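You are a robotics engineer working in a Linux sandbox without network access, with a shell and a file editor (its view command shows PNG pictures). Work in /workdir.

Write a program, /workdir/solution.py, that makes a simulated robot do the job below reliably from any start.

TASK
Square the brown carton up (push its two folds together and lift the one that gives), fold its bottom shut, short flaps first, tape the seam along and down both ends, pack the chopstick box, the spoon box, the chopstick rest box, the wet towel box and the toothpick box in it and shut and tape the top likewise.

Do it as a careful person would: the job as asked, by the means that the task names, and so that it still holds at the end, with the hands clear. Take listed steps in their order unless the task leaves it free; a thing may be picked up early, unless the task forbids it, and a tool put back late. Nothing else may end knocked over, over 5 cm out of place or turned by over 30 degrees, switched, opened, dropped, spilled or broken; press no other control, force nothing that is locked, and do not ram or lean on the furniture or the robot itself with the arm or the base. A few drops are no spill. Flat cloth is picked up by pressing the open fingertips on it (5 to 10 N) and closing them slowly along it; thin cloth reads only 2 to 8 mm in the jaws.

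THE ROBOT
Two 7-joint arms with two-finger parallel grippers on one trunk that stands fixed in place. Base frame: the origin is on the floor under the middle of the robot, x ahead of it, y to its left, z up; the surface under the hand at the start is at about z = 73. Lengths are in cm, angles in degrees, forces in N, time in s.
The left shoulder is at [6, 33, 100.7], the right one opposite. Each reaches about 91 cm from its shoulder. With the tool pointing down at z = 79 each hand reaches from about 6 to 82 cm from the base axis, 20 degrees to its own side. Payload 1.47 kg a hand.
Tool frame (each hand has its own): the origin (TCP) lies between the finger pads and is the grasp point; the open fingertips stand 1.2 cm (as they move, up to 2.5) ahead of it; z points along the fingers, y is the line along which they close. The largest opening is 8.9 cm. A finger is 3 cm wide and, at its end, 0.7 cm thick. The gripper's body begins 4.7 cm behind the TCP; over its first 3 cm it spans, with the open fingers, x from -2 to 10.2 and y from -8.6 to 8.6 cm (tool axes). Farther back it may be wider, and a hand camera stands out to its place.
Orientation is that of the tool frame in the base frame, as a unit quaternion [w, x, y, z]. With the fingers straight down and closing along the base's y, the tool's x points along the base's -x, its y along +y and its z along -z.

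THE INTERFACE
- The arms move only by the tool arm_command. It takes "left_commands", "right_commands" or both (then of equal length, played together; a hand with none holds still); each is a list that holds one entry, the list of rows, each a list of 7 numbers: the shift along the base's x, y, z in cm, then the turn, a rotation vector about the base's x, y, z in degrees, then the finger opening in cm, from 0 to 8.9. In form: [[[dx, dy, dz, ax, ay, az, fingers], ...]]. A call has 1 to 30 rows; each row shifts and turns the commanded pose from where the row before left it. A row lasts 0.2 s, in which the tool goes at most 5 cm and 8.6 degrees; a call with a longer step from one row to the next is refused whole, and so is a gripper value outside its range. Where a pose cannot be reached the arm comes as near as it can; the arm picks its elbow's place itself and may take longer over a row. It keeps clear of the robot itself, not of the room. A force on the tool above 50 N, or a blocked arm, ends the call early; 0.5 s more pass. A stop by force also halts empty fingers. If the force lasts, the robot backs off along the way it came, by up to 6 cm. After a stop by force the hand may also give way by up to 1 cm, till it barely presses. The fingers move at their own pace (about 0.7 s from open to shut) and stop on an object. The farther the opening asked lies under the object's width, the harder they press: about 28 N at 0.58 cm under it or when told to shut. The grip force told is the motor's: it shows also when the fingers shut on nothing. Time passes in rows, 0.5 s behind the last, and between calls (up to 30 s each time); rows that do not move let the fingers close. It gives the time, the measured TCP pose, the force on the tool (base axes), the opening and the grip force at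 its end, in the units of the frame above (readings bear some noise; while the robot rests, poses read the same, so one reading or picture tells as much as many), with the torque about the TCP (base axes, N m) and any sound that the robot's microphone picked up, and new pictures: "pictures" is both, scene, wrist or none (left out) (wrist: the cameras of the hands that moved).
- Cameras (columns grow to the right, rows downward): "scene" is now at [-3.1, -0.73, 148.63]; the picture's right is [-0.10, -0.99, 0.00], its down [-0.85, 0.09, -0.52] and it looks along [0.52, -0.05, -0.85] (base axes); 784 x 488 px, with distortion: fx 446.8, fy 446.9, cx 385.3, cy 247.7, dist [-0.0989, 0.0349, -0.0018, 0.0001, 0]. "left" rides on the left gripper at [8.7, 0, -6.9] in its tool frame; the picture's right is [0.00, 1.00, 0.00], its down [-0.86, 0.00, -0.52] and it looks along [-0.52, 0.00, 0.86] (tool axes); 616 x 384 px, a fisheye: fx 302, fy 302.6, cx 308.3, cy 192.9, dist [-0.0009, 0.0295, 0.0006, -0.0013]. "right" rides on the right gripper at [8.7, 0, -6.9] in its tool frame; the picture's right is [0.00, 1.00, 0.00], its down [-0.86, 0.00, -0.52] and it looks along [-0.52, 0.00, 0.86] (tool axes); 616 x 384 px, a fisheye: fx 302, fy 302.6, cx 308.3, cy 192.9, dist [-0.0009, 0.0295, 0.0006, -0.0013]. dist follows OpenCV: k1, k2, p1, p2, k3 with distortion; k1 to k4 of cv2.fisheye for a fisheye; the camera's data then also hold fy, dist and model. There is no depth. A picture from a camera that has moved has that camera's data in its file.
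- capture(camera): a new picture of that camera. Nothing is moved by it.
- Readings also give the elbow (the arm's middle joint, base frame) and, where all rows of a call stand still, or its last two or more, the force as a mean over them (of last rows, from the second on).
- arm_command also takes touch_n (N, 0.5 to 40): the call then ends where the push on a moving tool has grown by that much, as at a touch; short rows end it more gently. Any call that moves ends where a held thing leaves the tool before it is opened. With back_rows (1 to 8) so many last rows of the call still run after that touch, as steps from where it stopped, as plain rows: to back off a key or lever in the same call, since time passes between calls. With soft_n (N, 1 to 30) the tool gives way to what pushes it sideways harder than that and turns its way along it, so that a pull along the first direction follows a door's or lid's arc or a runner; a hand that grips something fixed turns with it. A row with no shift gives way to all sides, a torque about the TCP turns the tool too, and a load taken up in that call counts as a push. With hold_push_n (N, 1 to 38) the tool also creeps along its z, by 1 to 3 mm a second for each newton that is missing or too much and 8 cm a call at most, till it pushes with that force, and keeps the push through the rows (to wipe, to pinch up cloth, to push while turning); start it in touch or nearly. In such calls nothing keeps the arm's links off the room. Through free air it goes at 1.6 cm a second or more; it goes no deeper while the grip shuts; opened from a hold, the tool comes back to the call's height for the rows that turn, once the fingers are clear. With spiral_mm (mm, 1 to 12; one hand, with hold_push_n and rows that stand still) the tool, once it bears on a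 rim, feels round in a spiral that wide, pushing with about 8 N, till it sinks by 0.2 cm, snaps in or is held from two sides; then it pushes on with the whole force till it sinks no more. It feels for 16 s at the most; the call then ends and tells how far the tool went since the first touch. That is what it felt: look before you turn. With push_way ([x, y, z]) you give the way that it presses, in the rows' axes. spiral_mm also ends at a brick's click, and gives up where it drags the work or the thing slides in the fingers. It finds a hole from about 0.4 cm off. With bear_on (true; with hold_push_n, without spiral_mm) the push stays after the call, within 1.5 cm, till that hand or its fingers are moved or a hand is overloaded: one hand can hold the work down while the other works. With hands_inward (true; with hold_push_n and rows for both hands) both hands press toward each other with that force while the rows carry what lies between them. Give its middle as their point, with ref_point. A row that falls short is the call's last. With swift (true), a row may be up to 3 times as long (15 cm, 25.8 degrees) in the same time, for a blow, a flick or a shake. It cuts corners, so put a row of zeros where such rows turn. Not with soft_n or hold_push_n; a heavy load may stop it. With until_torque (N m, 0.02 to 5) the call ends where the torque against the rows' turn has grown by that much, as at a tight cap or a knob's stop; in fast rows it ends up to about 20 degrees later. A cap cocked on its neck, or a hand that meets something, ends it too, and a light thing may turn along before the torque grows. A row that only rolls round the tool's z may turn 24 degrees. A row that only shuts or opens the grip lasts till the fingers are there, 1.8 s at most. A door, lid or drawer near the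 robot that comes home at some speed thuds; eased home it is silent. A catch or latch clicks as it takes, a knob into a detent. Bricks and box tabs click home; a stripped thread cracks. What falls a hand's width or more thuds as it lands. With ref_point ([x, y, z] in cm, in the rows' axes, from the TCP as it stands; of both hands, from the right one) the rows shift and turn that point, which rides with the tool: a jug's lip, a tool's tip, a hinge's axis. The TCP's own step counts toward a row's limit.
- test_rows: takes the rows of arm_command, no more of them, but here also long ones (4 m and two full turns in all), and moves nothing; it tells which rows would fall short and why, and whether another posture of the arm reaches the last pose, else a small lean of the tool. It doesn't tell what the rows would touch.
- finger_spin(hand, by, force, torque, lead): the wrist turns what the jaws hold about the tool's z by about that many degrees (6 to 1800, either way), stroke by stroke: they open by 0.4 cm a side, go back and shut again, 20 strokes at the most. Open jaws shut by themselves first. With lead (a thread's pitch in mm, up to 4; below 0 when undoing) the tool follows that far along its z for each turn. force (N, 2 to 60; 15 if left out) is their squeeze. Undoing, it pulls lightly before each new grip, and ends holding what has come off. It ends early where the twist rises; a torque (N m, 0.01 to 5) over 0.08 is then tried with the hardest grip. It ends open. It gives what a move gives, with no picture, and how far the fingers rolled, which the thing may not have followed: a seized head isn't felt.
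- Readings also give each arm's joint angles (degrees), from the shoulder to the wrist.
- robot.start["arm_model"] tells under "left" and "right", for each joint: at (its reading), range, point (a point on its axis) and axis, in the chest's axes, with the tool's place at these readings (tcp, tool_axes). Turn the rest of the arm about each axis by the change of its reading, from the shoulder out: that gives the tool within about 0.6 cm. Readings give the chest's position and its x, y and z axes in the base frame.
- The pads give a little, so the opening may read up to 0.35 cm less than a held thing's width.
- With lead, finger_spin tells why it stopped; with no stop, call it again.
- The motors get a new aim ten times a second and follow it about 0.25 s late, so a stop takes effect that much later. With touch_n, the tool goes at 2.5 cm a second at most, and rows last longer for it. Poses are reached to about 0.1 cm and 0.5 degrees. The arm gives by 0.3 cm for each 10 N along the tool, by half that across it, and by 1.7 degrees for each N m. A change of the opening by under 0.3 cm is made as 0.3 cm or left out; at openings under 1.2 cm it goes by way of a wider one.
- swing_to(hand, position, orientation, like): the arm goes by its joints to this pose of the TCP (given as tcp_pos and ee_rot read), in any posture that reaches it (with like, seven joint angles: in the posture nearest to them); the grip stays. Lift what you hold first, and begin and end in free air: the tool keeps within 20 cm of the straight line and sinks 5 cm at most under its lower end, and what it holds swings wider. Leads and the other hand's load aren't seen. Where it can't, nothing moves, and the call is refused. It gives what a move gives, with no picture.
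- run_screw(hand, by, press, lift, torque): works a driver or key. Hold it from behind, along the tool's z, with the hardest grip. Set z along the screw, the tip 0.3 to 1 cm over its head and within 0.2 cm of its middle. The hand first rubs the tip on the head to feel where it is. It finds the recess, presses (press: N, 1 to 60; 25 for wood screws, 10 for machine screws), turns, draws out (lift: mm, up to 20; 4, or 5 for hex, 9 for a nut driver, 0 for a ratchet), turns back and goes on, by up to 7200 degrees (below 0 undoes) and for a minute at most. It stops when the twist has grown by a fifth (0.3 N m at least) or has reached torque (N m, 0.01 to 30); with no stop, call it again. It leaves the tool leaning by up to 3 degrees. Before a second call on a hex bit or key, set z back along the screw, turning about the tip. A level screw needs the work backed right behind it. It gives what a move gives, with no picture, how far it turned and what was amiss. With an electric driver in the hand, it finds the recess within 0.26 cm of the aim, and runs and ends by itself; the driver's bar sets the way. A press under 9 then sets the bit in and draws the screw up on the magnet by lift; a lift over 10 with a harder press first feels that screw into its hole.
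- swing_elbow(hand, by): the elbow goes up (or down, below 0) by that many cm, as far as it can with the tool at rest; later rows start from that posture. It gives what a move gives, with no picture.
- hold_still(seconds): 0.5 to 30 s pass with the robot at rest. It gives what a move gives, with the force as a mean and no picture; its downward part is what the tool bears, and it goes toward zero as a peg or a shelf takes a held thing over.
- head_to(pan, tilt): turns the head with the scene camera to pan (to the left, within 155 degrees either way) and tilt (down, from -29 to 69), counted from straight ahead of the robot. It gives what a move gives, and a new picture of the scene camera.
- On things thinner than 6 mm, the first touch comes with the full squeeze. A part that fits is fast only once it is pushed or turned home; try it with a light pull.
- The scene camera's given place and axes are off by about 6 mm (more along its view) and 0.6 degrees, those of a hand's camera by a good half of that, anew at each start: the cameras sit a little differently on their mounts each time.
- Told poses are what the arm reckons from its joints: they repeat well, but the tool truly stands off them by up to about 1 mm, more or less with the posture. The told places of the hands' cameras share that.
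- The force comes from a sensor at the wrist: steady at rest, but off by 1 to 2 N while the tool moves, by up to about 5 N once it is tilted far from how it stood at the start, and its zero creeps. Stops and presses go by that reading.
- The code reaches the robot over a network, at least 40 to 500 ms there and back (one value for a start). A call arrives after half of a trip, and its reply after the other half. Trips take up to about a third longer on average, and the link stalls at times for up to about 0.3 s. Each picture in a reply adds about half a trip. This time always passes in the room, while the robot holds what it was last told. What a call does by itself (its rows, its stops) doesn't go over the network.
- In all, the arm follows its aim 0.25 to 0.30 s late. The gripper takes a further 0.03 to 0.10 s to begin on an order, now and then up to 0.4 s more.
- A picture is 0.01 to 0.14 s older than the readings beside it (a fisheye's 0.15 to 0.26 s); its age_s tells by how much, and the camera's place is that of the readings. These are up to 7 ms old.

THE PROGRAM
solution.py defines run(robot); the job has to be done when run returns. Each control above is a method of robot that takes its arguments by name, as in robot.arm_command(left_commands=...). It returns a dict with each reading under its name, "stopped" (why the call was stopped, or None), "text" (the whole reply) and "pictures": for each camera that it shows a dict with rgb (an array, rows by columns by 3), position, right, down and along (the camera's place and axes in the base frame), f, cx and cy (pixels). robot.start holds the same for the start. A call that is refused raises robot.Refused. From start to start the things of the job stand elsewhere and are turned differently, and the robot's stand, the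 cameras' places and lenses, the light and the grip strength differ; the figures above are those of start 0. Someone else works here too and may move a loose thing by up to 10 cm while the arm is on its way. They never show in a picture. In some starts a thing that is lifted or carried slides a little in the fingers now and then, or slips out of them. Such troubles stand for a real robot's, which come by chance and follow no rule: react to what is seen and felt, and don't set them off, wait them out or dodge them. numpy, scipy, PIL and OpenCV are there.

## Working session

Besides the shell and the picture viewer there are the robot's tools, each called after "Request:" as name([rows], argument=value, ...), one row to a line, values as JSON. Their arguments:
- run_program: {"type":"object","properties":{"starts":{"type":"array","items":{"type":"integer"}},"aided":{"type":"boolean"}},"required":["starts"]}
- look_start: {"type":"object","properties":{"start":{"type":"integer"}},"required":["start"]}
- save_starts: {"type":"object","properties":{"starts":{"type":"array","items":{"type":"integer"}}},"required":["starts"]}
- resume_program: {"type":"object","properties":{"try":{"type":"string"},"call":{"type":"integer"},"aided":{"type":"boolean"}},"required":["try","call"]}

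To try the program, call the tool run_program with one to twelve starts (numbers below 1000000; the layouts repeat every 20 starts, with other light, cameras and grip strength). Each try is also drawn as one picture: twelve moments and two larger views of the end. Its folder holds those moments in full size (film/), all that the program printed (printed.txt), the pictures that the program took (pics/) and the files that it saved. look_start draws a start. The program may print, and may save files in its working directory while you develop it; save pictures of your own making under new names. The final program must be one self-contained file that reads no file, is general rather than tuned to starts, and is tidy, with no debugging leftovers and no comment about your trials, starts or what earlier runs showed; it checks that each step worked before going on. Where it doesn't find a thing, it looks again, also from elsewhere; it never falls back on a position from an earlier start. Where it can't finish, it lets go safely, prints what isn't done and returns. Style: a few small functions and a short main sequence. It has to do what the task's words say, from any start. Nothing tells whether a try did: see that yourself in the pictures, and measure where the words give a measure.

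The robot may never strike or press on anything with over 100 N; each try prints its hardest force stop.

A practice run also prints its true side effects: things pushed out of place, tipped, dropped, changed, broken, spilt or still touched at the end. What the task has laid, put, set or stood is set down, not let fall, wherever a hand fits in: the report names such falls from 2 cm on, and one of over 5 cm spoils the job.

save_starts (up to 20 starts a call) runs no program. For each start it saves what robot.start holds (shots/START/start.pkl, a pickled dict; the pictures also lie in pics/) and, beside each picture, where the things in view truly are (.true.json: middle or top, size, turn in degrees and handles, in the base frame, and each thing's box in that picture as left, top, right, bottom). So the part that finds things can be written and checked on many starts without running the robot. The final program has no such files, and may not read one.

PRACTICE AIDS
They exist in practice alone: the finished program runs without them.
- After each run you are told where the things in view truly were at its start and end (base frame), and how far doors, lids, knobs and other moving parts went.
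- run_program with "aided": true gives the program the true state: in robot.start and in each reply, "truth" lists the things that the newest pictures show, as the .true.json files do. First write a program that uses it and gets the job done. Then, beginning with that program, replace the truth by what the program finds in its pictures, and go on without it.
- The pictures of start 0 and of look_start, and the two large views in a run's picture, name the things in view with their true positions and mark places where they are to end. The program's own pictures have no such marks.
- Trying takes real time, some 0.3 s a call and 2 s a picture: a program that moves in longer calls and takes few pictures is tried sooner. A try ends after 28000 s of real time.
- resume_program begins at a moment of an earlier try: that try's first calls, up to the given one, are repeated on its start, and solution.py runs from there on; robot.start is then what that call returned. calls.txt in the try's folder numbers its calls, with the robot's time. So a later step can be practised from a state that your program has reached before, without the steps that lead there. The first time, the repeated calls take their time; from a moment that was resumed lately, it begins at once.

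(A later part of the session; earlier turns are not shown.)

```bash
cd /workdir; f() { echo "=== $1"; grep -v -E '^ *$|both|squeeze|board |press|find |survey|bare|inspect|angles|roll |left hand\): the held|[0-9] grip |experiment|^left_|^right_' runs/039_start$1/printed.txt | awk -v a=$2 -v b=$3 '$1+0>0{t=$1} t>=a && t<=b' | sed -E 's/ T \[.*//; s/ l\[.*w[0-9.]+ r\[/ r[/; s/ truth None//; s/moved red tape gun/mv/; s/  +/ /g' | cut -c1-125; }; f 1 1080 1500 | head -40; f 8 290 600 | grep -v swing | head -32;  f 13 260 1200 | grep -v swing| head -60; f 19 280 1200 | grep -v swing | head -60
```

```text
=== 1
 1086 swing right 8.6 [ 24. -48. -3. 125. -11. 81. 21.]
 1097 swing right 29.3 [-53. -63. 26. 123. 34. 93. -18.]
 mv [65.7, -28.6, 78.8] [65.9, -32.1, 76.7] -7.0 0
 1120 gun [ 3.8 -1.7 0.1] 0
 1133 gun [ 3.7 -1.8 0. ] 65
 DROP 3
 1136 gun [ 3.7 -1.7 0. ] 89
 1143 gun None None
 mv [63.3, -27.3, 97.4] [63.0, -35.8, 78.8] 83.0 90
 1149 spot 0.64 on reel and handle [ 66.5 -38. 73.8] 120
 1149 swing right 6.6 [ 4. -48. 6. 125. 1. 80. 9.]
 1162 spot 0.83 on reel and handle [ 62. -39.5 73.8] 80
 1162 swing right 3.5 [ -1. -56. 9. 138. 3. 56. 6.]
 1175 spot 0.93 on reel and handle [ 62. -40. 73.8] 80
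 1175 swing right 12.7 [-13. -42. 8. 116. 23. 103. -81.]
 1196 gun [8.1 0.1 2.8] 90
 1206 gun [ 8.1 -0.1 2.7] 89
 mv [66.2, -30.2, 92.3] [66.2, -30.1, 78.8] 0.0 89
 1215 shifted 1.86 r[ 57.6 -30.2 78.9]F[ 0 0 -3]w3.4
 1223 spot 1.01 on reel and handle [ 61.5 -29. 73.8] 0
 1223 swing right 4.3 [ 4. -48. 6. 125. 1. 80. 9.]
 1234 spot 1.04 on reel and handle [ 62. -29.5 73.8] 0
 1234 swing right 3.8 [ 5. -56. 6. 138. -2. 56. 11.]
 1246 spot 1.08 on reel and handle [ 61.5 -30. 73.8] 0
 1246 swing right 9.8 [ 21. -45. -3. 122. -7. 88. 19.]
 1264 gun [8.4 0. 1.8] 90
 mv [66.1, -30.1, 78.7] [65.9, -28.5, 80.7] 2.0 45
 1269 gun [8.4 0.1 1.8] 45
 mv [65.9, -28.5, 80.7] [65.9, -28.6, 78.9] 2.0 45
 1272 shifted 0.48 r[ 57.6 -30.5 78.3]F[ 0 0 -2]w3.4
 1280 spot 0.89 on its back [ 62. -32. 73.8] -8
 1280 swing right 4.9 [ 4. -48. 6. 125. 1. 80. 9.]
 1292 swing right 8.3 [ 24. -48. -3. 125. -11. 81. 21.]
 1301 swing left 7.5 [ 6. -42. -4. 119. 22. 99. 101.]
 1313 swing right 4.7 [ 4. -48. 6. 125. 1. 80. 9.]
 1323 swing right 8.6 [ 24. -48. -3. 125. -11. 81. 21.]
 1334 swing right 28.5 [-53. -63. 26. 123. 34. 93. -18.]
 mv [65.9, -28.6, 78.9] [66.1, -32.0, 76.7] -8.0 0
 1357 gun [ 3.9 -1.7 0. ] 0
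=== 8
 300 gun [ 3.8 -1.8 -0.1] 65
 DROP 6
 313 gun [ 3.8 -1.7 -0. ] 89
 319 gun [ 4. -1.7 0.1] 89
 321 STOP stopped in row 5 (right hand): the force on the tool passed its limit at 65 N (the reading
seal: stopped in row 5 (right hand): the force on the tool passed its limit at 65 N (the readings are from after the stop); t
 mv [48.6, -8.7, 108.3] [43.0, -34.1, 78.0] 96.0 169
 326 spot 0.47 on reel and nose [ 30. -31. 73.8] 0 truth ([43.0, -34.1, 78.0], 96.0, 169)
 335 spot 0.47 upside down [ 42.5 -38. 73.8] 96 truth ([43.0, -34.1, 78.0], 96.0, 169)
 347 spot 0.23 upside down [ 42. -38. 73.8] 92 truth ([43.0, -34.1, 78.0], 96.0, 169)
seal: the tape gun is not to be seen
 355 spot 0.5 on reel and nose [ 30. -31. 73.8] 0 truth ([43.0, -34.1, 78.0], 96.0, 169)
 364 spot 0.15 on reel and handle [ 34. -34. 73.8] 52 truth ([43.0, -34.1, 78.0], 96.0, 169)
 376 spot 0.13 upside down [ 41.5 -38.5 73.8] 80 truth ([43.0, -34.1, 78.0], 96.0, 169)
seal: the tape gun is not to be seen
 384 spot 0.49 on reel and nose [ 30. -31. 73.8] 0 truth ([43.0, -34.1, 78.0], 96.0, 169)
 394 spot 0.16 on reel and nose [ 36.5 -35.5 73.8] 84 truth ([43.0, -34.1, 78.0], 96.0, 169)
 404 spot 0.22 upside down [ 41.5 -38. 73.8] 88 truth ([43.0, -34.1, 78.0], 96.0, 169)
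seal: the tape gun is not to be seen
 411 spot 0.47 upside down [ 43.5 -39. 73.8] 96 truth ([43.0, -34.1, 78.0], 96.0, 169)
 418 spot 0.36 upside down [ 42. -38. 73.8] 96 truth ([43.0, -34.1, 78.0], 96.0, 169)
 428 spot 0.48 upside down [ 42. -38. 73.8] 96 truth ([43.0, -34.1, 78.0], 96.0, 169)
 448 STOP stopped in row 1 (right hand): the force on the tool passed its limit at 50 N (the reading
seal: stopped in row 1 (right hand): the force on the tool passed its limit at 50 N (the readings are from after the stop); t
 454 spot 0.47 on reel and nose [ 30.5 -31. 73.8] 4 truth ([43.4, -33.9, 77.9], 96.0, 169)
 464 spot 0.46 upside down [ 43. -38. 73.8] 96 truth ([43.4, -33.9, 77.9], 96.0, 169)
 477 spot 0.25 upside down [ 42.5 -38. 73.8] 92 truth ([43.4, -33.9, 77.9], 96.0, 169)
seal: the tape gun is not to be seen
 484 spot 0.46 on reel and nose [ 30. -31. 73.8] 4 truth ([43.4, -33.9, 77.9], 96.0, 169)
 492 spot 0.15 on reel and handle [ 34. -34. 73.8] 52 truth ([43.4, -33.9, 77.9], 96.0, 169)
 505 spot 0.14 upside down [ 42. -38. 73.8] 84 truth ([43.4, -33.9, 77.9], 96.0, 169)
=== 13
 264 gun [ 3.8 -1.8 0.1] 0
 DROP 0
 274 gun [ 3.9 -1.7 0. ] 33
 mv [54.0, -35.6, 84.3] [58.1, -38.5, 76.7] 110.0 0
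 280 gun [5.3 1.9 8.3] 0
 285 spot 0.9 on its back [ 61.5 -41.5 73.8] 108
 301 gun [ 7.9 -1.7 0.1] 0
 313 gun [ 8. -1.8 0.9] 5
 mv [44.6, -41.2, 93.0] [44.5, -41.2, 76.7] 0.0 0
 323 shifted 1.11 r[ 36.6 -43. 76.9]F[-1 -1 -1]w2.2
 330 spot 0.92 on its back [ 41. -42.5 73.8] 0
 378 gun [ 3.8 -1.7 0.2] 0
 390 gun [ 3.7 -1.7 0.1] 65
 DROP 2
 392 gun [ 3.7 -1.6 0.1] 73
 397 gun None None
 401 spot 0.91 on its back [ 75. -39. 73.8] 124
 mv [56.7, -35.2, 94.0] [71.5, -37.2, 75.9] 124.0 0
 417 gun [-7.3 1.8 -1.8] 0
 429 gun [-8.2 1.8 1.2] 21
 434 shifted 10.03 r[ 37. -45. 85.8]F[ 1 0 -4]w2.2
 440 spot 0.61 on its back [ 40.5 -47. 73.8] 44
 mv [42.5, -39.8, 81.8] [41.5, -43.6, 77.6] 44.0 5
 457 gun [ 7. -1.8 -0.8] 5
 467 gun [ 7. -1.7 -0.6] 6
 mv [43.5, -41.2, 94.4] [43.5, -41.3, 77.3] 0.0 3
 477 shifted 0.57 r[ 36.5 -43. 76.4]F[ 0 0 -2]w2.2
 483 spot 0.92 on its back [ 40. -42.5 73.8] 0
 544 gun [ 3.7 -1.8 0. ] 0
 557 gun [ 3.8 -1.7 0.2] 63
 DROP 2
 560 gun [ 3.8 -1.6 0.3] 68
 565 gun [10.3 -1.1 1.4] 62
 mv [57.5, -33.6, 86.8] [51.2, -40.9, 76.8] 0.0 1
 581 gun down 2.9 r[ 41.9 -42.7 79.7]F[0 1 0]w2.2
 591 spot 0.93 on its back [ 48. -42. 73.8] 0
 605 gun [ 7.3 -1.8 0.1] 0
 611 gun [ 7.3 -1.8 0.3] 1
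 mv [43.8, -41.2, 93.5] [43.8, -41.2, 76.7] 0.0 0
 621 shifted 1.04 r[ 36.5 -43. 76.8]F[ 1 0 -2]w2.2
 628 spot 0.92 on its back [ 40.5 -42.5 73.8] 0
 686 gun [ 3.8 -1.7 0.1] 0
 698 gun [ 3.8 -1.7 0.1] 65
 DROP 3
 704 gun [ 3.8 -1.7 0.1] 89
 709 gun None None
 713 spot 0.83 on reel and nose [ 57. -31.5 73.8] 92 truth ([56.3, -29.9, 82.5], 90.0, 90)
 724 spot 1.03 on reel and nose [ 56.5 -31. 73.8] 92 truth ([56.3, -29.9, 82.5], 90.0, 90)
 736 spot 1.02 on reel and nose [ 56.5 -31. 73.8] 92
 756 gun [4. 0.1 7.2] 90
 765 gun [ 3.4 -0. 7.4] 90
 770 shifted 1.04 r[ 37.7 -43.2 89.8]F[ 0 0 -4]w3.4
 776 spot 0.72 on reel and nose [ 40.5 -36. 73.8] -32 truth ([41.5, -43.1, 82.5], 0.0, 90)
 782 spot 0.34 on reel and nose [ 40. -44. 73.8] 8 truth ([41.5, -43.1, 82.5], 0.0, 90)
 794 spot 0.39 on reel and nose [ 40. -44. 73.8] 8 truth ([41.5, -43.1, 82.5], 0.0, 90)
 812 gun [ 4.1 -0.1 7.2] 90
 817 gun [3.8 0. 7.5] 45
 818 shifted 1.0 r[ 37.2 -42.4 87.1]F[ 0 1 -3]w3.4
 825 spot 0.9 on its back [ 37.5 -42.5 73.8] -12
=== 19
 284 gun [ 3.9 -1.7 0.1] 0
 DROP 0
 291 gun [ 4. -1.7 0.3] 32
 mv [48.0, -34.3, 83.5] [49.2, -39.3, 77.5] 67.0 8
 298 gun [4.2 2.1 7.2] 8
 303 spot 0.43 on its back [ 50.5 -44. 73.8] 72
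 312 spot 0.51 on its back [ 50. -43.5 73.8] 72
 325 spot 0.57 on its back [ 49.5 -43.5 73.8] 68
 344 gun [ 7.7 -1.8 1.5] 5
 354 gun [ 7.7 -1.8 1.5] 4
 mv [39.7, -40.1, 92.3] [39.6, -40.2, 76.7] 1.0 0
 364 shifted 1.82 r[ 32. -42. 77.6]F[-1 0 -2]w2.2
 372 spot 0.94 on its back [ 36. -42. 73.8] 0
 424 gun [ 3.8 -1.7 0.1] 0
 436 gun [ 3.8 -1.8 -0. ] 65
 DROP 2
 439 gun [ 3.8 -1.8 0. ] 70
 445 gun [10.2 -0.6 1.4] 68
 mv [51.1, -33.9, 87.0] [46.4, -40.1, 77.1] 0.0 6
 463 gun down 1.03 r[ 37. -41.9 77.8]F[-1 -1 -1]w2.2
 472 spot 0.92 on its back [ 43. -42. 73.8] 0
 486 gun [ 7.7 -1.8 0.1] 0
 492 gun [ 7.7 -1.8 0.2] 0
 mv [39.9, -40.1, 93.6] [39.9, -40.1, 76.7] 1.0 0
 503 shifted 1.03 r[ 32.2 -41.9 76.8]F[ 0 0 -2]w2.2
 510 spot 0.92 on its back [ 36.5 -42. 73.8] 0
 573 gun [ 3.7 -1.7 0. ] 0
 586 gun [ 3.7 -1.7 -0. ] 65
 DROP 2
 589 gun [ 3.7 -1.8 -0.1] 81
 595 gun [17.6 -1.6 3. ] 90
 599 spot 0.83 on reel and nose [ 54. -33. 73.8] 92 truth ([53.8, -30.6, 82.5], 87.0, 90)
 610 spot 0.87 on reel and nose [ 54. -32.5 73.8] 92 truth ([53.8, -30.6, 82.5], 87.0, 90)
 620 spot 1.0 on reel and nose [ 54. -32.5 73.8] 92 truth ([53.8, -30.6, 82.5], 87.0, 90)
 639 gun [ 4.4 -0. 7.2] 90
 649 gun [4.5 0. 7.2] 90
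 654 shifted 1.0 r[ 33.4 -41.9 89.7]F[ 0 0 -3]w3.4
 660 spot 0.59 on reel and nose [ 37. -35.5 73.8] -36 truth ([37.8, -41.9, 82.5], 0.0, 90)
 669 spot 0.65 on reel and nose [ 36.5 -42. 73.8] 4 truth ([37.8, -41.9, 82.5], 0.0, 90)
 681 spot 0.54 on reel and nose [ 36. -42.5 73.8] 4 truth ([37.8, -41.9, 82.5], 0.0, 90)
 699 gun [ 4.5 -0.1 7.3] 90
 moved chopstick box [49.2, -51.2, 75.3] [47.4, -56.1, 75.3] 0.0 0
 704 gun [ 4.5 -0. 7.2] 46
 706 shifted 0.68 r[ 32.9 -41.3 86.7]F[-3 -2 -5]w3.4
 714 spot 0.69 on reel and nose [ 28. -36. 73.8] -20
 722 spot 1.04 on its back [ 33. -43.5 73.8] -8
 734 spot 0.95 on its back [ 33. -43. 73.8] -8
 mv [39.7, -41.0, 81.6] [37.1, -42.0, 76.7] -10.0 0
 798 gun [ 3.8 -1.7 0.1] 0
 812 gun [ 3.8 -1.7 0. ] 65
 DROP 2
 815 gun [ 3.9 -1.8 0. ] 77
 820 gun [15.2 2.3 3.5] 88
 mv [56.4, -27.7, 84.5] [50.8, -21.8, 76.7] 96.0 0
 829 STOP stopped in row 30 (right hand): the held thing left the tool; the commanded pose is now th
seal: stopped in row 30 (right hand): the held thing left the tool; the commanded pose is now the measured one
 832 spot 0.54 upside down [ 53. -23.5 73.8] 92
 841 spot 0.54 on its back [ 53. -26. 73.8] 96
 853 spot 0.59 on its back [ 53. -26. 73.8] 96
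```

```bash
cd /workdir; ls; ls dev; wc -l dev/*.py; cat dev/mk.sh
```

```text
__pycache__
dev
pics
runs
shots
solution.py
start0
v
base.py
base_old.py
cam.py
caps.py
dbg.py
dry.py
dry2.py
dry3.py
e1.py
e2.py
e3.py
ev.py
find.py
flip.py
fold.py
gun.py
k1.py
kin.py
lg.sh
lk.py
m.py
mk.sh
mont.py
pack.py
s1.py
s2.py
see.py
see_old.py
show.py
square.py
t1.py
t2.py
tape.py
truth.py
v034
v035
v036
v037
vt.py
x_drop.py
x_sag.py
   255 dev/base.py
   174 dev/base_old.py
    39 dev/cam.py
    18 dev/caps.py
    66 dev/dbg.py
    76 dev/dry.py
    16 dev/dry2.py
    23 dev/dry3.py
    29 dev/e1.py
    14 dev/e2.py
    25 dev/e3.py
    24 dev/ev.py
   110 dev/find.py
    37 dev/flip.py
    55 dev/fold.py
   113 dev/gun.py
    31 dev/k1.py
    42 dev/kin.py
    23 dev/lk.py
    60 dev/m.py
    13 dev/mont.py
    85 dev/pack.py
    30 dev/s1.py
    51 dev/s2.py
   183 dev/see.py
    83 dev/see_old.py
    20 dev/show.py
    69 dev/square.py
    28 dev/t1.py
    17 dev/t2.py
   116 dev/tape.py
     8 dev/truth.py
    28 dev/vt.py
    44 dev/x_drop.py
    19 dev/x_sag.py
  2024 total
cd /workdir/dev; cat base.py see.py dbg.py find.py square.py flip.py fold.py gun.py tape.py pack.py m.py $1 > ${OUT:-../solution.py}; echo "run = quiet(run)" >> ${OUT:-../solution.py}
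```

```bash
cd /workdir; cat dev/base.py dev/see.py dev/dbg.py
```

```text
import re
from collections import namedtuple
from contextlib import suppress
from functools import lru_cache

import cv2
import numpy as np
from scipy.spatial.transform import Rotation

X, Y, Z = np.eye(3)
HANDS = ('left', 'right')
SIDE = {'left': 1, 'right': -1}
BOARD = 73.8
SHOULDER = {hand: np.array([6, 33 * side, 100.7]) for hand, side in SIDE.items()}


class Trouble(Exception):
    """A step did not work."""


class OutOfReach(Trouble):
    """An arm cannot take a pose."""


def vec(*a):
    return np.array(a, float)


def unit(v):
    return np.asarray(v, float) / np.linalg.norm(v)


def sin(a):
    return np.sin(np.radians(a))


def cos(a):
    return np.cos(np.radians(a))


def rot(axis, angle):
    return Rotation.from_rotvec(angle * unit(axis), degrees=True).as_matrix()


def frame(along, camera):
    """Tool axes with the fingers along one direction and the hand camera toward another."""
    z = unit(along)
    x = unit(camera - z * (camera @ z))
    return np.column_stack([x, np.cross(z, x), z])


def reach(opening):
    """How far the fingertips stand ahead of the TCP."""
    return np.sqrt(30.25 - (opening / 2 - .81) ** 2) - 2.97


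def tips(point, axes, opening, x=0, y=0):
    """Waypoint that brings the spot (x, y) of the fingertips' plane to a point."""
    return point - axes @ vec(x, y, reach(opening)), axes, opening


def shifted(waypoint, shift):
    return (waypoint[0] + shift, *waypoint[1:])


def leg(start, end):
    """Shift and rotation vector from one waypoint to another."""
    return end[0] - start[0], Rotation.from_matrix(end[1] @ start[1].T).as_rotvec(degrees=True)


def require(condition, trouble):
    if not condition:
        raise Trouble(trouble)


class Arm:
    """Kinematics of one arm, for choosing postures."""

    def __init__(self, start, hand):
        model, chest = start['arm_model'][hand], vec(*start['chest position'])
        self.at, self.range = np.array(model['at']), np.array(model['range'])
        self.points, self.axes = model['point'] + chest, [unit(a) for a in model['axis']]
        self.tcp, self.tool = model['tcp'] + chest, np.transpose(model['tool_axes'])

    def forward(self, q):
        turn, shift, points, axes = np.tile(np.eye(3), (len(q), 1, 1)), np.zeros((len(q), 3)), [], []
        for point, axis, angle in zip(self.points, self.axes, (q - self.at).T):
            points.append(turn @ point + shift)
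            axes.append(turn @ axis)
            k, a = np.cross(np.eye(3), axis), angle[:, None, None]
            turn = turn @ (np.eye(3) + sin(a) * k + (1 - cos(a)) * (k @ k))
            shift = points[-1] - turn @ point
        return turn @ self.tcp + shift, turn @ self.tool, np.stack(points, 1), np.stack(axes, 1)

    def inverse(self, waypoint, q, rounds):
        low, high = self.range[:, 0] + 2, self.range[:, 1] - 2
        for _ in range(rounds):
            tcp, tool, points, axes = self.forward(q)
            miss = np.c_[waypoint[0] - tcp, 20 * Rotation.from_matrix(waypoint[1] @ tool.transpose(0, 2, 1)).as_rotvec()]
            jac = np.concatenate([np.cross(axes, tcp[:, None] - points), 20 * axes], 2)
            free = jac * np.clip(np.minimum(q - low, high - q) / 20, .05, 1)[..., None]
            step = np.degrees(free @ np.linalg.solve(jac.transpose(0, 2, 1) @ free + .5 * np.eye(6), miss[..., None]))[..., 0]
            q = np.clip(q + step * np.minimum(1, 20 / (np.abs(step).max(1, keepdims=True) + 1e-9)), low, high)
        return q, np.linalg.norm(miss, axis=1) < .2

    def plan(self, path, now):
        """Cost and first joint angles of the most comfortable way through the waypoints."""
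        q = vec(0, 10, 0, 110, 0, 20, 0) + np.random.default_rng(0).uniform(-1, 1, (90, 7)) * [70, 40, 50, 40, 170, 90, 170]
        ways = np.zeros((len(q), 0, 7))
        for i, waypoint in enumerate(path):
            q, ok = self.inverse(waypoint, q, 15 if i else 40)
            if not ok.any():
                return np.inf, None
            q, ways = q[ok], np.concatenate([ways, q[:, None]], 1)[ok]
        height = self.forward(ways.reshape(-1, 7))[2][..., 2].reshape(ways.shape).min(1)
        margin = np.minimum(ways - self.range[:, 0], self.range[:, 1] - ways).min((1, 2))
        cost = (25 - np.minimum(margin, 25) + np.abs(ways).max(1) @ [.03, 0, .03, 0, .04, 0, 0]
                + .1 * np.abs(np.diff(ways, axis=1)).max((1, 2), initial=0) + .005 * np.abs(ways[:, 0] - now).sum(1)
                + np.maximum(0, 108 - height[:, 3]) + 2 * np.maximum(0, 90 - height[:, 5]))
        return cost.min(), ways[cost.argmin(), 0]


class Body:
    """The robot, moved through waypoints (TCP position, tool axes, opening)."""

    def __init__(self, robot):
        self.robot, self.state, self.heard, self.seen, self.failures = robot, dict(robot.start), '', {}, 0
        self.arms = {h: Arm(robot.start, h) for h in HANDS}
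        self.mount = {h: np.zeros(3) for h in HANDS}
        self.aim = {h: (*self.pose(h), min(self.state[h + '_width'], 8.9)) for h in HANDS}

    def call(self, control, **arguments):
        try:
            reply = control(**arguments)
        except self.robot.Refused as refusal:
            raise Trouble(refusal) from refusal
        self.state.update(reply)
        self.heard += str(reply.get('heard') or '')
        return reply

    def pose(self, hand):
        return vec(*self.state[hand + '_tcp_pos']), Rotation.from_quat(np.roll(self.state[hand + '_ee_rot'], -1)).as_matrix()

    def force(self, hand):
        return vec(*self.state[hand + '_contact_force'])

    def look(self, camera):
        if camera in HANDS:
            self.wait(.5)
        picture = self.call(self.robot.capture, camera=camera)['pictures'][camera]
        error = self.pose(camera)[1] @ self.mount[camera] if camera in HANDS else 0
        self.seen[camera] = {**picture, 'position': vec(*picture['position']) + error, 'rgb': balanced(picture)}
        return self.seen[camera]

    def wait(self, seconds):
        self.call(self.robot.hold_still, seconds=seconds)

    def grip(self, hand, opening):
        """Move the fingers alone; tell how wide they stand."""
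        self.go(hand, *[(*self.aim[hand][:2], opening)] * 3)
        return self.state[hand + '_width']

    def hover(self, hand, waypoint):
        """A pose like the waypoint's, high up on the hand's own side."""
        _, axes, opening = waypoint
        return vec(30, 27 * SIDE[hand], 123) + axes[:, 2] * [14, 10, 4], axes, opening

    def retire(self, *hands):
        """Lift hands straight up and draw them to their own side, as far as their joints allow."""
        with suppress(OutOfReach):
            self.move({h: [shifted(self.aim[h], Z * np.clip(108 - self.aim[h][0][2], 0, 30)), self.hover(h, self.aim[h])] for h in hands})

    def holds(self, hand):
        return self.state[hand + '_width'] > self.aim[hand][2] + 1

    def let_go(self):
        """Set down whatever the hands hold, right where they are, and retire them."""
        for hand in filter(self.holds, HANDS):
            with suppress(Trouble):
                self.nudge(hand, Z * (BOARD - self.aim[hand][0][2]), step=.5, touch_n=5)
            self.grip(hand, self.state[hand + '_width'] + 1.5)
        self.retire(*HANDS)

    def plan(self, hand, path):
        return self.arms[hand].plan([self.hover(hand, path[0])] + path, self.state[hand + '_joint angles'])

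    def prepare(self, hand, path):
        """From a retired pose, swing the arm into a posture that suits all of the waypoints."""
        cost, joints = self.plan(hand, path)
        dbg(self, 'swing', hand, round(cost, 1), None if joints is None else joints.round())
        if joints is None:
            raise OutOfReach(f'the {hand} hand cannot reach its work')
        places, axes = self.arms[hand].forward(np.linspace(self.state[hand + '_joint angles'], joints, 9)[1:])[:2]
        try:
            self.call(self.robot.swing_to, hand=hand, position=places[-1].tolist(), like=joints.tolist(),
                      orientation=np.roll(Rotation.from_matrix(axes[-1]).as_quat(), 1).tolist())
            self.aim[hand] = (*self.pose(hand), self.aim[hand][2])
        except Trouble:
            dbg(self, 'REFUSED')
            self.go(hand, *[(place, turn, self.aim[hand][2]) for place, turn in zip(places, axes)])

    def move(self, ways, step=4.5, turn=8, holding=False, **options):
        """Lead the hands through their waypoints in step with each other; tell whether a touch ended it."""
        poses, last = [], self.aim
        for stage in zip(*ways.values()):
            legs = {h: leg(last[h], w) for h, w in zip(ways, stage)}
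            n = int(np.ceil(max(.1, *(max(np.linalg.norm(d) / step, np.linalg.norm(r) / turn) for d, r in legs.values()))))
            poses += [{h: (last[h][0] + d * k / n, Rotation.from_rotvec(r * k / n, degrees=True).as_matrix() @ last[h][1], w[2])
                       for (h, (d, r)), w in zip(legs.items(), stage)} for k in range(1, n + 1)]
            last = poses[-1]
        while poses:
            batch, poses = poses[:30], poses[30:]
            rows = {h + '_commands': [[np.r_[(*leg(a[h], b[h]), b[h][2])].tolist() for a, b in zip([self.aim] + batch, batch)]] for h in ways}
            stopped = self.call(self.robot.arm_command, **rows, **options)['stopped']
            if not stopped:
                self.aim.update(batch[-1])
                self.check_arrival(ways)
                continue
            row = min(int((re.findall(r'row (\d+)', stopped) or [len(batch)])[0]), len(batch)) - 1
            self.aim.update({h: (*self.pose(h), batch[row][h][2]) for h in ways})
            if 'as much as was asked' in stopped:
                return True
            dbg(self, 'STOP', stopped[:90])
            if 'left the tool' not in stopped or holding:
                raise Trouble(stopped)
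            return self.move({h: [p[h] for p in batch[row:] + poses] for h in ways}, step + .01, turn + .01, **options)
        return False

    def check_arrival(self, hands):
        for hand in hands:
            shift, turn = map(np.linalg.norm, leg(self.pose(hand), self.aim[hand]))
            if max(shift, turn / 4) > 2.2 + .15 * np.linalg.norm(self.force(hand)):
                dbg(self, 'SHORT', self.aim[hand][0], shift, turn, self.state[hand + '_joint angles'], self.state['text'][:400])
                self.aim[hand] = (*self.pose(hand), self.aim[hand][2])
                raise OutOfReach(f'the {hand} hand fell short of its aim')

    def go(self, hand, *way, **options):
        return self.move({hand: way}, **options)

    def nudge(self, hand, shift, **options):
        return self.go(hand, shifted(self.aim[hand], shift), **options)

    def press(self, hand, way, force, stiffness=25, most=2, rest=0):
        """Creep along a direction until the hand pushes that hard; tell how far it went."""
        gone = 0
        for _ in range(10):
            missing = force + (self.force(hand) - rest) @ way
            step = min(missing / stiffness, most - gone)
            if abs(missing) < .1 * force + .3 or abs(step) < .01:
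                break
            gone += step
            self.nudge(hand, way * step, step=.3)
        dbg(self, 'press', hand, force, force - missing, gone)
        require(missing < .45 * force, f'the {hand} hand feels nothing to press on')
        return gone


Thing = namedtuple('Thing', 'name colour parts')
Pose = namedtuple('Pose', 'place yaw thing', defaults=[None])
# Middle and half range of the hue, and the least saturation.
COLOURS = {'teal': (181, 24, .2), 'brown': (36, 19, .19), 'red': (0, 16, .3), 'orange': (14, 29, .5), 'amber': (33, 14, .44),
           'yellow': (52, 14, .4), 'green': (122, 36, .15), 'blue': (226, 20, .35)}


def block(x, y, z, foot=(0, 0, 0)):
    return np.array([(a * x / 2, b * y / 2, c) for a in (-1, 1) for b in (-1, 1) for c in (0, z)]) + foot


def ring(radius, angles, *heights):
    """Points round the axis of the tape gun's reel."""
    return np.array([(7.6 + radius * cos(a), 2.6 + radius * sin(a), z) for a in angles for z in heights])


def carton(across, height, along=24.2):
    return Thing('carton', 'brown', [block(across, along, height)])


MAT = Thing('board', 'teal', [block(35, 92, 0)])
FLAT, TUBE, STANDING = carton(27.2, .9, 41), carton(27.2, 17.6), carton(17.6, 27.2)
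HALF_SHUT, LYING, SHUT = carton(17.6, 18.7), carton(18.7, 17.6), carton(17.6, 10.3)
GUN = Thing('tape gun', 'orange', [block(12.8, 2.2, 3.2, (-4.8, 0, 1.4)), ring(5.3, range(0, 360, 15), .5, 5.5)])
BOXES = [Thing('chopstick box', 'red', [block(22.5, 4.2, 3)]), Thing('spoon box', 'blue', [block(14, 5, 3.6)]),
         Thing('chopstick rest box', 'green', [block(11, 4.5, 3)]), Thing('wet towel box', 'white', [block(12.5, 5, 3.6)]),
         Thing('toothpick box', 'yellow', [block(7.5, 4.2, 3.2)])]
# How the gun can lie: its roll, pitch and height, and the colours that some of its points then show from above.
TREAD = [('amber', np.r_[ring(5.3, range(230, 330, 20), -1.6, 1.6), [(19, -3, 0), (17, -2, 0), (15, 0, 0)]])]
ATTITUDES = {'on its back': (0, 0, 3, [('red', ring(2, range(0, 360, 45), 2.5)), ('amber', ring(4.5, range(0, 360, 20), 2.5))]),
             'upside down': (180, 0, 3, [('grey', [(x, y - x / 8, -2.8) for x in (2, 5, 8, 11) for y in (.3, 3)]),
                                         ('amber', ring(4.5, range(30, 160, 12), -2.5))]),
             'on reel and handle': (-90, 17, 5.4, TREAD), 'on reel and nose': (-90, -47, 13, TREAD)}


def size(thing):
    return np.ptp(thing.parts[0], axis=0)


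def corners(pose):
    return pose.place + np.concatenate(pose.thing.parts) @ rot(Z, pose.yaw).T


def pixels(picture, points):
    """Where points of the base frame show in a picture; -1 where they do not."""
    q = (points - picture['position']) @ np.transpose([picture['right'], picture['down'], picture['along']])
    k, ahead = picture.get('dist', np.zeros(5)), q[..., 2:] > .3 * np.linalg.norm(q, axis=-1, keepdims=True)
    spot = q[..., :2] / np.where(ahead, q[..., 2:], 1)
    r = np.linalg.norm(spot, axis=-1, keepdims=True) + 1e-9
    if picture.get('model') == 'fisheye':
        spot *= np.arctan(r) / r * np.polyval([*k[::-1], 1], np.arctan(r) ** 2)
    else:
        spot = spot * np.polyval([k[4], k[1], k[0], 1], r * r) + 2 * spot * (spot @ [[k[3]], [k[2]]]) + r * r * [k[3], k[2]]
    spot = spot * [picture['f'], picture.get('fy', picture['f'])] + [picture['cx'], picture['cy']]
    return np.where(ahead, spot, -1).astype(np.float32)


def blur(image, width):
    return cv2.GaussianBlur(np.float32(image), (0, 0), width)


def tint(picture, colour):
    """How much each pixel looks like a colour, from 0 to 1; plain is neither red nor amber, and grey not teal either."""
    if colour in ('plain', 'grey'):
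        return np.clip(1 - tint(picture, 'red') - tint(picture, 'amber') - (colour == 'grey') * tint(picture, 'teal'), 0, 1)
    hue, saturation, value = cv2.split(cv2.cvtColor(blur(picture['rgb'], .7), cv2.COLOR_RGB2HSV))
    if colour == 'white':
        teal = tint(picture, 'teal') * value
        board = (blur(teal * value, 20) + 255) / (blur(teal, 20) + 1)
        return np.clip((value / board - 1.15) / .35, 0, 1) * np.clip((.38 - saturation) / .1, 0, 1)
    middle, spread, least = COLOURS[colour]
    margins = (spread - abs((hue - middle + 180) % 360 - 180)) / 8, (saturation - least) / .12, (value - 18) / 12
    return np.clip(np.add(margins, .5), 0, 1).prod(0)


def balanced(picture):
    """A picture's pixels without the colour cast that the board shows."""
    board = picture['rgb'][tint(picture, 'teal') > .7]
    cast = np.median(board, 0) / [.58, 1, 1.02] if len(board) > 3000 else np.ones(3)
    return np.float32(picture['rgb'] * (cast[1] / cast))


def plan_view(picture, colour, middle, cell, half):
    """The picture laid out on the level plane through a point: the colour's tint, a shade that is 1 for the colour,
    0 for the board and a half for all else, and which cells are in view."""
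    own = tint(picture, colour)
    layers = np.dstack([own, own if colour == 'teal' else (own + 1 - tint(picture, 'teal')) / 2, np.ones_like(own)])
    columns, rows = [np.arange(-n, n + 1) * cell for n in np.broadcast_to(half, 2)]
    spots = pixels(picture, middle + rows[:, None, None] * Y + columns[:, None] * X)
    own, shade, seen = cv2.split(cv2.remap(np.float32(layers), spots, None, cv2.INTER_LINEAR))
    return own, shade, cv2.erode(seen, np.ones((5, 5)))


def silhouette(picture, pose, middle, cell, half):
    """The cells of a plan view that a thing covers."""
    mask, eye = np.zeros((2 * half + 1,) * 2, np.uint8), picture['position'] - middle
    for part in pose.thing.parts:
        rays = pose.place + part @ rot(Z, pose.yaw).T - picture['position']
        outline = cv2.convexHull(np.float32((eye - rays * eye[2] / rays[:, 2:])[:, :2] / cell + half))
        cv2.fillConvexPoly(mask, np.int32(outline * 16), 1, cv2.LINE_8, 4)
    return np.float32(mask)


def bounds(pose):
    """The point above a thing's place at the height of its top, and a radius that holds its silhouette."""
    points = np.concatenate(pose.thing.parts)
    return pose.place + Z * points[:, 2].max(), 1.3 * np.linalg.norm(points, axis=1).max()


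def match(picture, guess, span=(14, 14), turns=range(-30, 31, 5), cell=.5):
    """The pose within a span and some turns of a guess at which a thing's silhouette stands out best, and its score."""
    middle, radius = bounds(guess)
    half, steps, scores = round(radius / cell) + 9, np.int32(np.divide(span, cell)), []
    own, shade, seen = plan_view(picture, guess.thing.colour, middle, cell, half + steps)
    for turn in turns:
        mask = silhouette(picture, guess._replace(yaw=guess.yaw + turn), middle, cell, half)
        edge = mask - blur(mask, 3)
        fill = cv2.matchTemplate(own, mask, cv2.TM_CCORR) / mask.sum()
        scores.append(cv2.matchTemplate((shade - .5) * seen, edge, cv2.TM_CCORR) / (edge * mask).sum() * np.clip(.3 + fill, 0, 1))
    best, row, column = np.unravel_index(np.argmax(scores), np.shape(scores))
    return Pose(guess.place + vec(*([column, row] - steps), 0) * cell, guess.yaw + turns[best], guess.thing), np.max(scores)


def fit(picture, pose, cell=.1):
    """Fit a thing's outline, which may swell or shrink, to the edges near it; return the pose and a quality from 0 to 1."""
    for window in (16, 10):
        middle, radius = bounds(pose)
        half, offsets = round(radius / cell) + 20, np.arange(-window, window + 1)
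        own, shade, seen = plan_view(picture, pose.thing.colour, middle, cell, half)
        mask = silhouette(picture, pose, middle, cell, half)
        rim = np.concatenate(cv2.findContours(np.uint8(mask), cv2.RETR_EXTERNAL, cv2.CHAIN_APPROX_NONE)[0])[::3, 0]
        normals = -np.dstack(np.gradient(blur(mask, 4))[::-1])[rim[:, 1], rim[:, 0]]
        normals /= np.linalg.norm(normals, axis=1, keepdims=True) + 1e-9
        rays, arms = np.float32(rim[:, None] + offsets[:, None] * normals[:, None]), (rim - half) * cell
        profiles = cv2.remap(blur(shade, 1.5), rays, None, cv2.INTER_LINEAR)
        drops = (profiles[:, :-4] - profiles[:, 4:]) * cv2.remap(seen, rays, None, cv2.INTER_NEAREST)[:, 4:]
        misses, strength = offsets[2:-2][drops.argmax(1)] * cell, np.clip(drops.max(1) / .3, 0, 1) ** 2
        slopes = np.c_[normals, np.radians(arms[:, 0] * normals[:, 1] - arms[:, 1] * normals[:, 0]), (normals @ rot(Z, pose.yaw)[:2, :2]) ** 2]
        weights = strength
        for tolerance in (1, .7, .5, .3, .2, .2):
            change = np.linalg.solve(slopes.T * weights @ slopes + np.diag([.3, .3, .01, 20, 20]), slopes.T * weights @ misses)
            weights = strength / (1 + ((misses - slopes @ change) / tolerance) ** 4)
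        pose = Pose(pose.place + vec(*change[:2], 0), pose.yaw + change[2], pose.thing)
    return pose, weights.mean() * min(1, .3 + np.average(own, weights=mask))


def showing(picture, colour, pose):
    """The square centimetres of a thing's silhouette in which a colour shows, as a mask."""
    middle, radius = bounds(pose)
    return silhouette(picture, pose, middle, 1, round(radius)) * (plan_view(picture, colour, middle, 1, round(radius))[0] > .7)


def gun_axes(yaw, pitch, roll):
    return rot(Z, yaw) @ rot(Y, -pitch) @ rot(X, roll)


def gun_marks(attitude):
    """Groups of points on and beside the gun in some attitude, each with the colour that it shows."""
    roll, pitch, height, marks = ATTITUDES[attitude]
    marks = [(colour, points @ gun_axes(0, pitch, roll).T + Z * height) for colour, points in [('red', np.outer(range(-10, -1), X)), *marks]]
    handle = marks[0][1]
    return marks + [('plain', np.r_[handle[::2] + 3.3 * Y, handle[::2] - 3.3 * Y, handle[:2] - 4 * X])]


def spot_gun(pictures, middle, span):
    """Score, attitude and pose of the gun that fit some pictures best, on the level within a span of a point."""
    @lru_cache(None)
    def layer(colour, height):
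        views = [plan_view(picture, colour, middle + Z * height, .5, np.add(span, 20) * 2) for picture in pictures]
        return sum(own * seen for own, _, seen in views) / (sum(seen for *_, seen in views) + .1)

    def fill(colour, points):
        return np.mean([layer(colour, z // 2)[40 + y:y - 40, 40 + x:x - 40] for x, y, z in np.int32(np.round(points * 2))], 0)

    def trial(attitude, yaw):
        fills = [.1 + fill(colour, points @ rot(Z, yaw).T) for colour, points in gun_marks(attitude)]
        scores = blur(np.prod(fills, 0) * fills[0], 1)
        row, column = np.unravel_index(scores.argmax(), scores.shape)
        return scores.max(), attitude, Pose(middle + vec(column / 2 - span[0], row / 2 - span[1], 0), yaw, GUN)

    return max((trial(attitude, yaw) for attitude in ATTITUDES for yaw in range(-172, 188, 4)), key=lambda found: found[0])


import pickle
np.set_printoptions(precision=1, suppress=True, linewidth=200)
LOG, SEEN = [], {}
def truths(b): return {t['name']: t for t in b.state.get('truth') or []}
def label(th): return [k for k, v in {**{f'BOXES[{i}]': x for i, x in enumerate(BOXES)}, **globals()}.items() if v is th][0]
def true_pose(b, th):
    T = truths(b); n = {'board': 'teal prep board', 'carton': 'brown carton', 'tape gun': 'red tape gun'}.get(th.name, th.name)
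    if n not in T: return None
    t = T[n]; c = vec(*t['centre'][:2], BOARD); y = t['yaw']
    if th.name == 'tape gun': return Pose(c + rot(Z, y) @ vec(-4.1, -1.7 * cos(t['tilt']), 0), y, th)
    if th.name not in ('board', 'carton'): return Pose(c, y, th)
    y = y % 180 - 90; R = rot(Z, y)
    if th is MAT or th is TUBE: return Pose(c, y, th)
    if th is FLAT: return Pose(c + R @ vec(0, -8.8, 0), y, th)
    if th is LYING: return Pose(c + R @ vec(-4.15, 0, 0), y, th)
    return Pose(c + R @ vec(8.7 if t['centre'][2] > 84 else -8.7, 0, 0), y, th)
def AID(b, pose, tol=2):
    t = true_pose(b, pose.thing)
    if t is None or pose.thing is GUN: return pose
    d = (t.yaw - pose.yaw + 90) % 180 - 90
    if np.linalg.norm(t.place - pose.place) > tol or abs(d) > 5 * tol: print('   AIDED'); return Pose(t.place, pose.yaw + d, pose.thing)
    return pose
def dbg(b, tag, *a):
    l = b.state; head = '%5.0f %s' % (l['t'], tag)
    for n, t in truths(b).items():
        if n.endswith(('box', 'gun', 'carton')):
            if n in SEEN and np.linalg.norm(np.subtract(SEEN[n], t['centre'])) > 1.5 and n != 'brown carton' and t['centre'][2] < 81: print('      moved', n, SEEN[n], t['centre'], t['yaw'], t['tilt'])
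            SEEN[n] = t['centre']
    if a and isinstance(a[0], Pose):
        p, q = a; th = p.thing; t = true_pose(b, th); cam = LASTCAM[0]
        print(head, label(th), p.place[:2], round(p.yaw, 1), 'q', ' '.join('%.2f' % x for x in np.ravel(q)), 'err', None if t is None else np.r_[(p.place - t.place)[:2], (p.yaw - t.yaw + 90) % 180 - 90])
        LOG.append(dict(tag=tag, t=l['t'], thing=label(th), pose=tuple(p)[:2], true=t and tuple(t)[:2], picture={**b.seen[cam], 'rgb': LASTCAM[1]}, truth=truths(b), q=q))
        pickle.dump(LOG[-1], open('look%03d.pkl' % len(LOG), 'wb')); LOG[-1] = None
    elif tag == 'angles':
        if 'truth' not in b.robot.start: return
        b.call(b.robot.capture, camera='scene'); T = truths(b); g = lambda n: T.get('brown carton ' + n, {}).get('now', '-'); c = T.get('brown carton', {})
        print(head, 'W', g('left wall'), g('right wall'), g('back wall'), 'B', *[g(k + ' bottom flap') for k in ('left', 'right', 'front', 'back')], 'T', *[g(k + ' top flap') for k in ('left', 'right', 'front', 'back')], *[c.get(k) for k in ('centre', 'yaw', 'tilt')])
    elif tag == 'gun':
        if 'truth' not in b.robot.start: return
        b.call(b.robot.capture, camera='right'); t = truths(b).get('red tape gun'); p, R = b.pose('right')
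        print(head, t and (vec(*t['centre']) - p) @ R, t and t['tilt'], 'T', l['right_torque'], 'F', l['right_contact_force'])
    elif tag == 'box':
        if 'truth' not in b.robot.start: return
        b.call(b.robot.capture, camera=a[1]); t = truths(b).get(a[0]); c = truths(b).get('brown carton inside', {})
        print(head, a[0], t and (t['centre'], t['yaw'], t['tilt']), 'tcp', b.pose(a[1])[0], 'carton', c.get('centre', c.get('top')), c.get('yaw'))
    elif tag == 'spot':
        t = truths(b).get('red tape gun'); print(head, round(float(a[0]), 2), a[1], a[2].place, a[2].yaw, 'truth', t and (t['centre'], t['yaw'], t['tilt']))
        LOG.append(None); pickle.dump(dict(pictures=a[3], board=tuple(a[4])[:2], found=(a[0], a[1], tuple(a[2])[:2]), truth=t), open('spot%03d.pkl' % len(LOG), 'wb'))
    elif tag == 'press': print(head, a[0], a[1], np.round(a[2:], 1))
    elif tag in ('swing', 'STOP', 'SHORT', 'REFUSED', 'bare', 'area'):
        print(head, *a)
    else:
        print(head, *[round(x, 2) if isinstance(x, float) else x for x in a], *[f"{h[0]}{b.pose(h)[0].round(1)}F{np.round(l[h + '_contact_force']).astype(int)}w{l[h + '_width']:.1f}" for h in HANDS if b.pose(h)[0][2] < 116])
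LASTCAM, _look = [None, None], Body.look
def _noting(b, camera):
    picture = _look(b, camera); LASTCAM[:] = camera, b.state['pictures'][camera]['rgb']; return picture
Body.look = _noting
def quiet(f):
    def g(robot):
        try: f(robot)
        except BaseException:
            import traceback; print(traceback.format_exc()[-900:])
        print(' ' * 2500)
    return g
```

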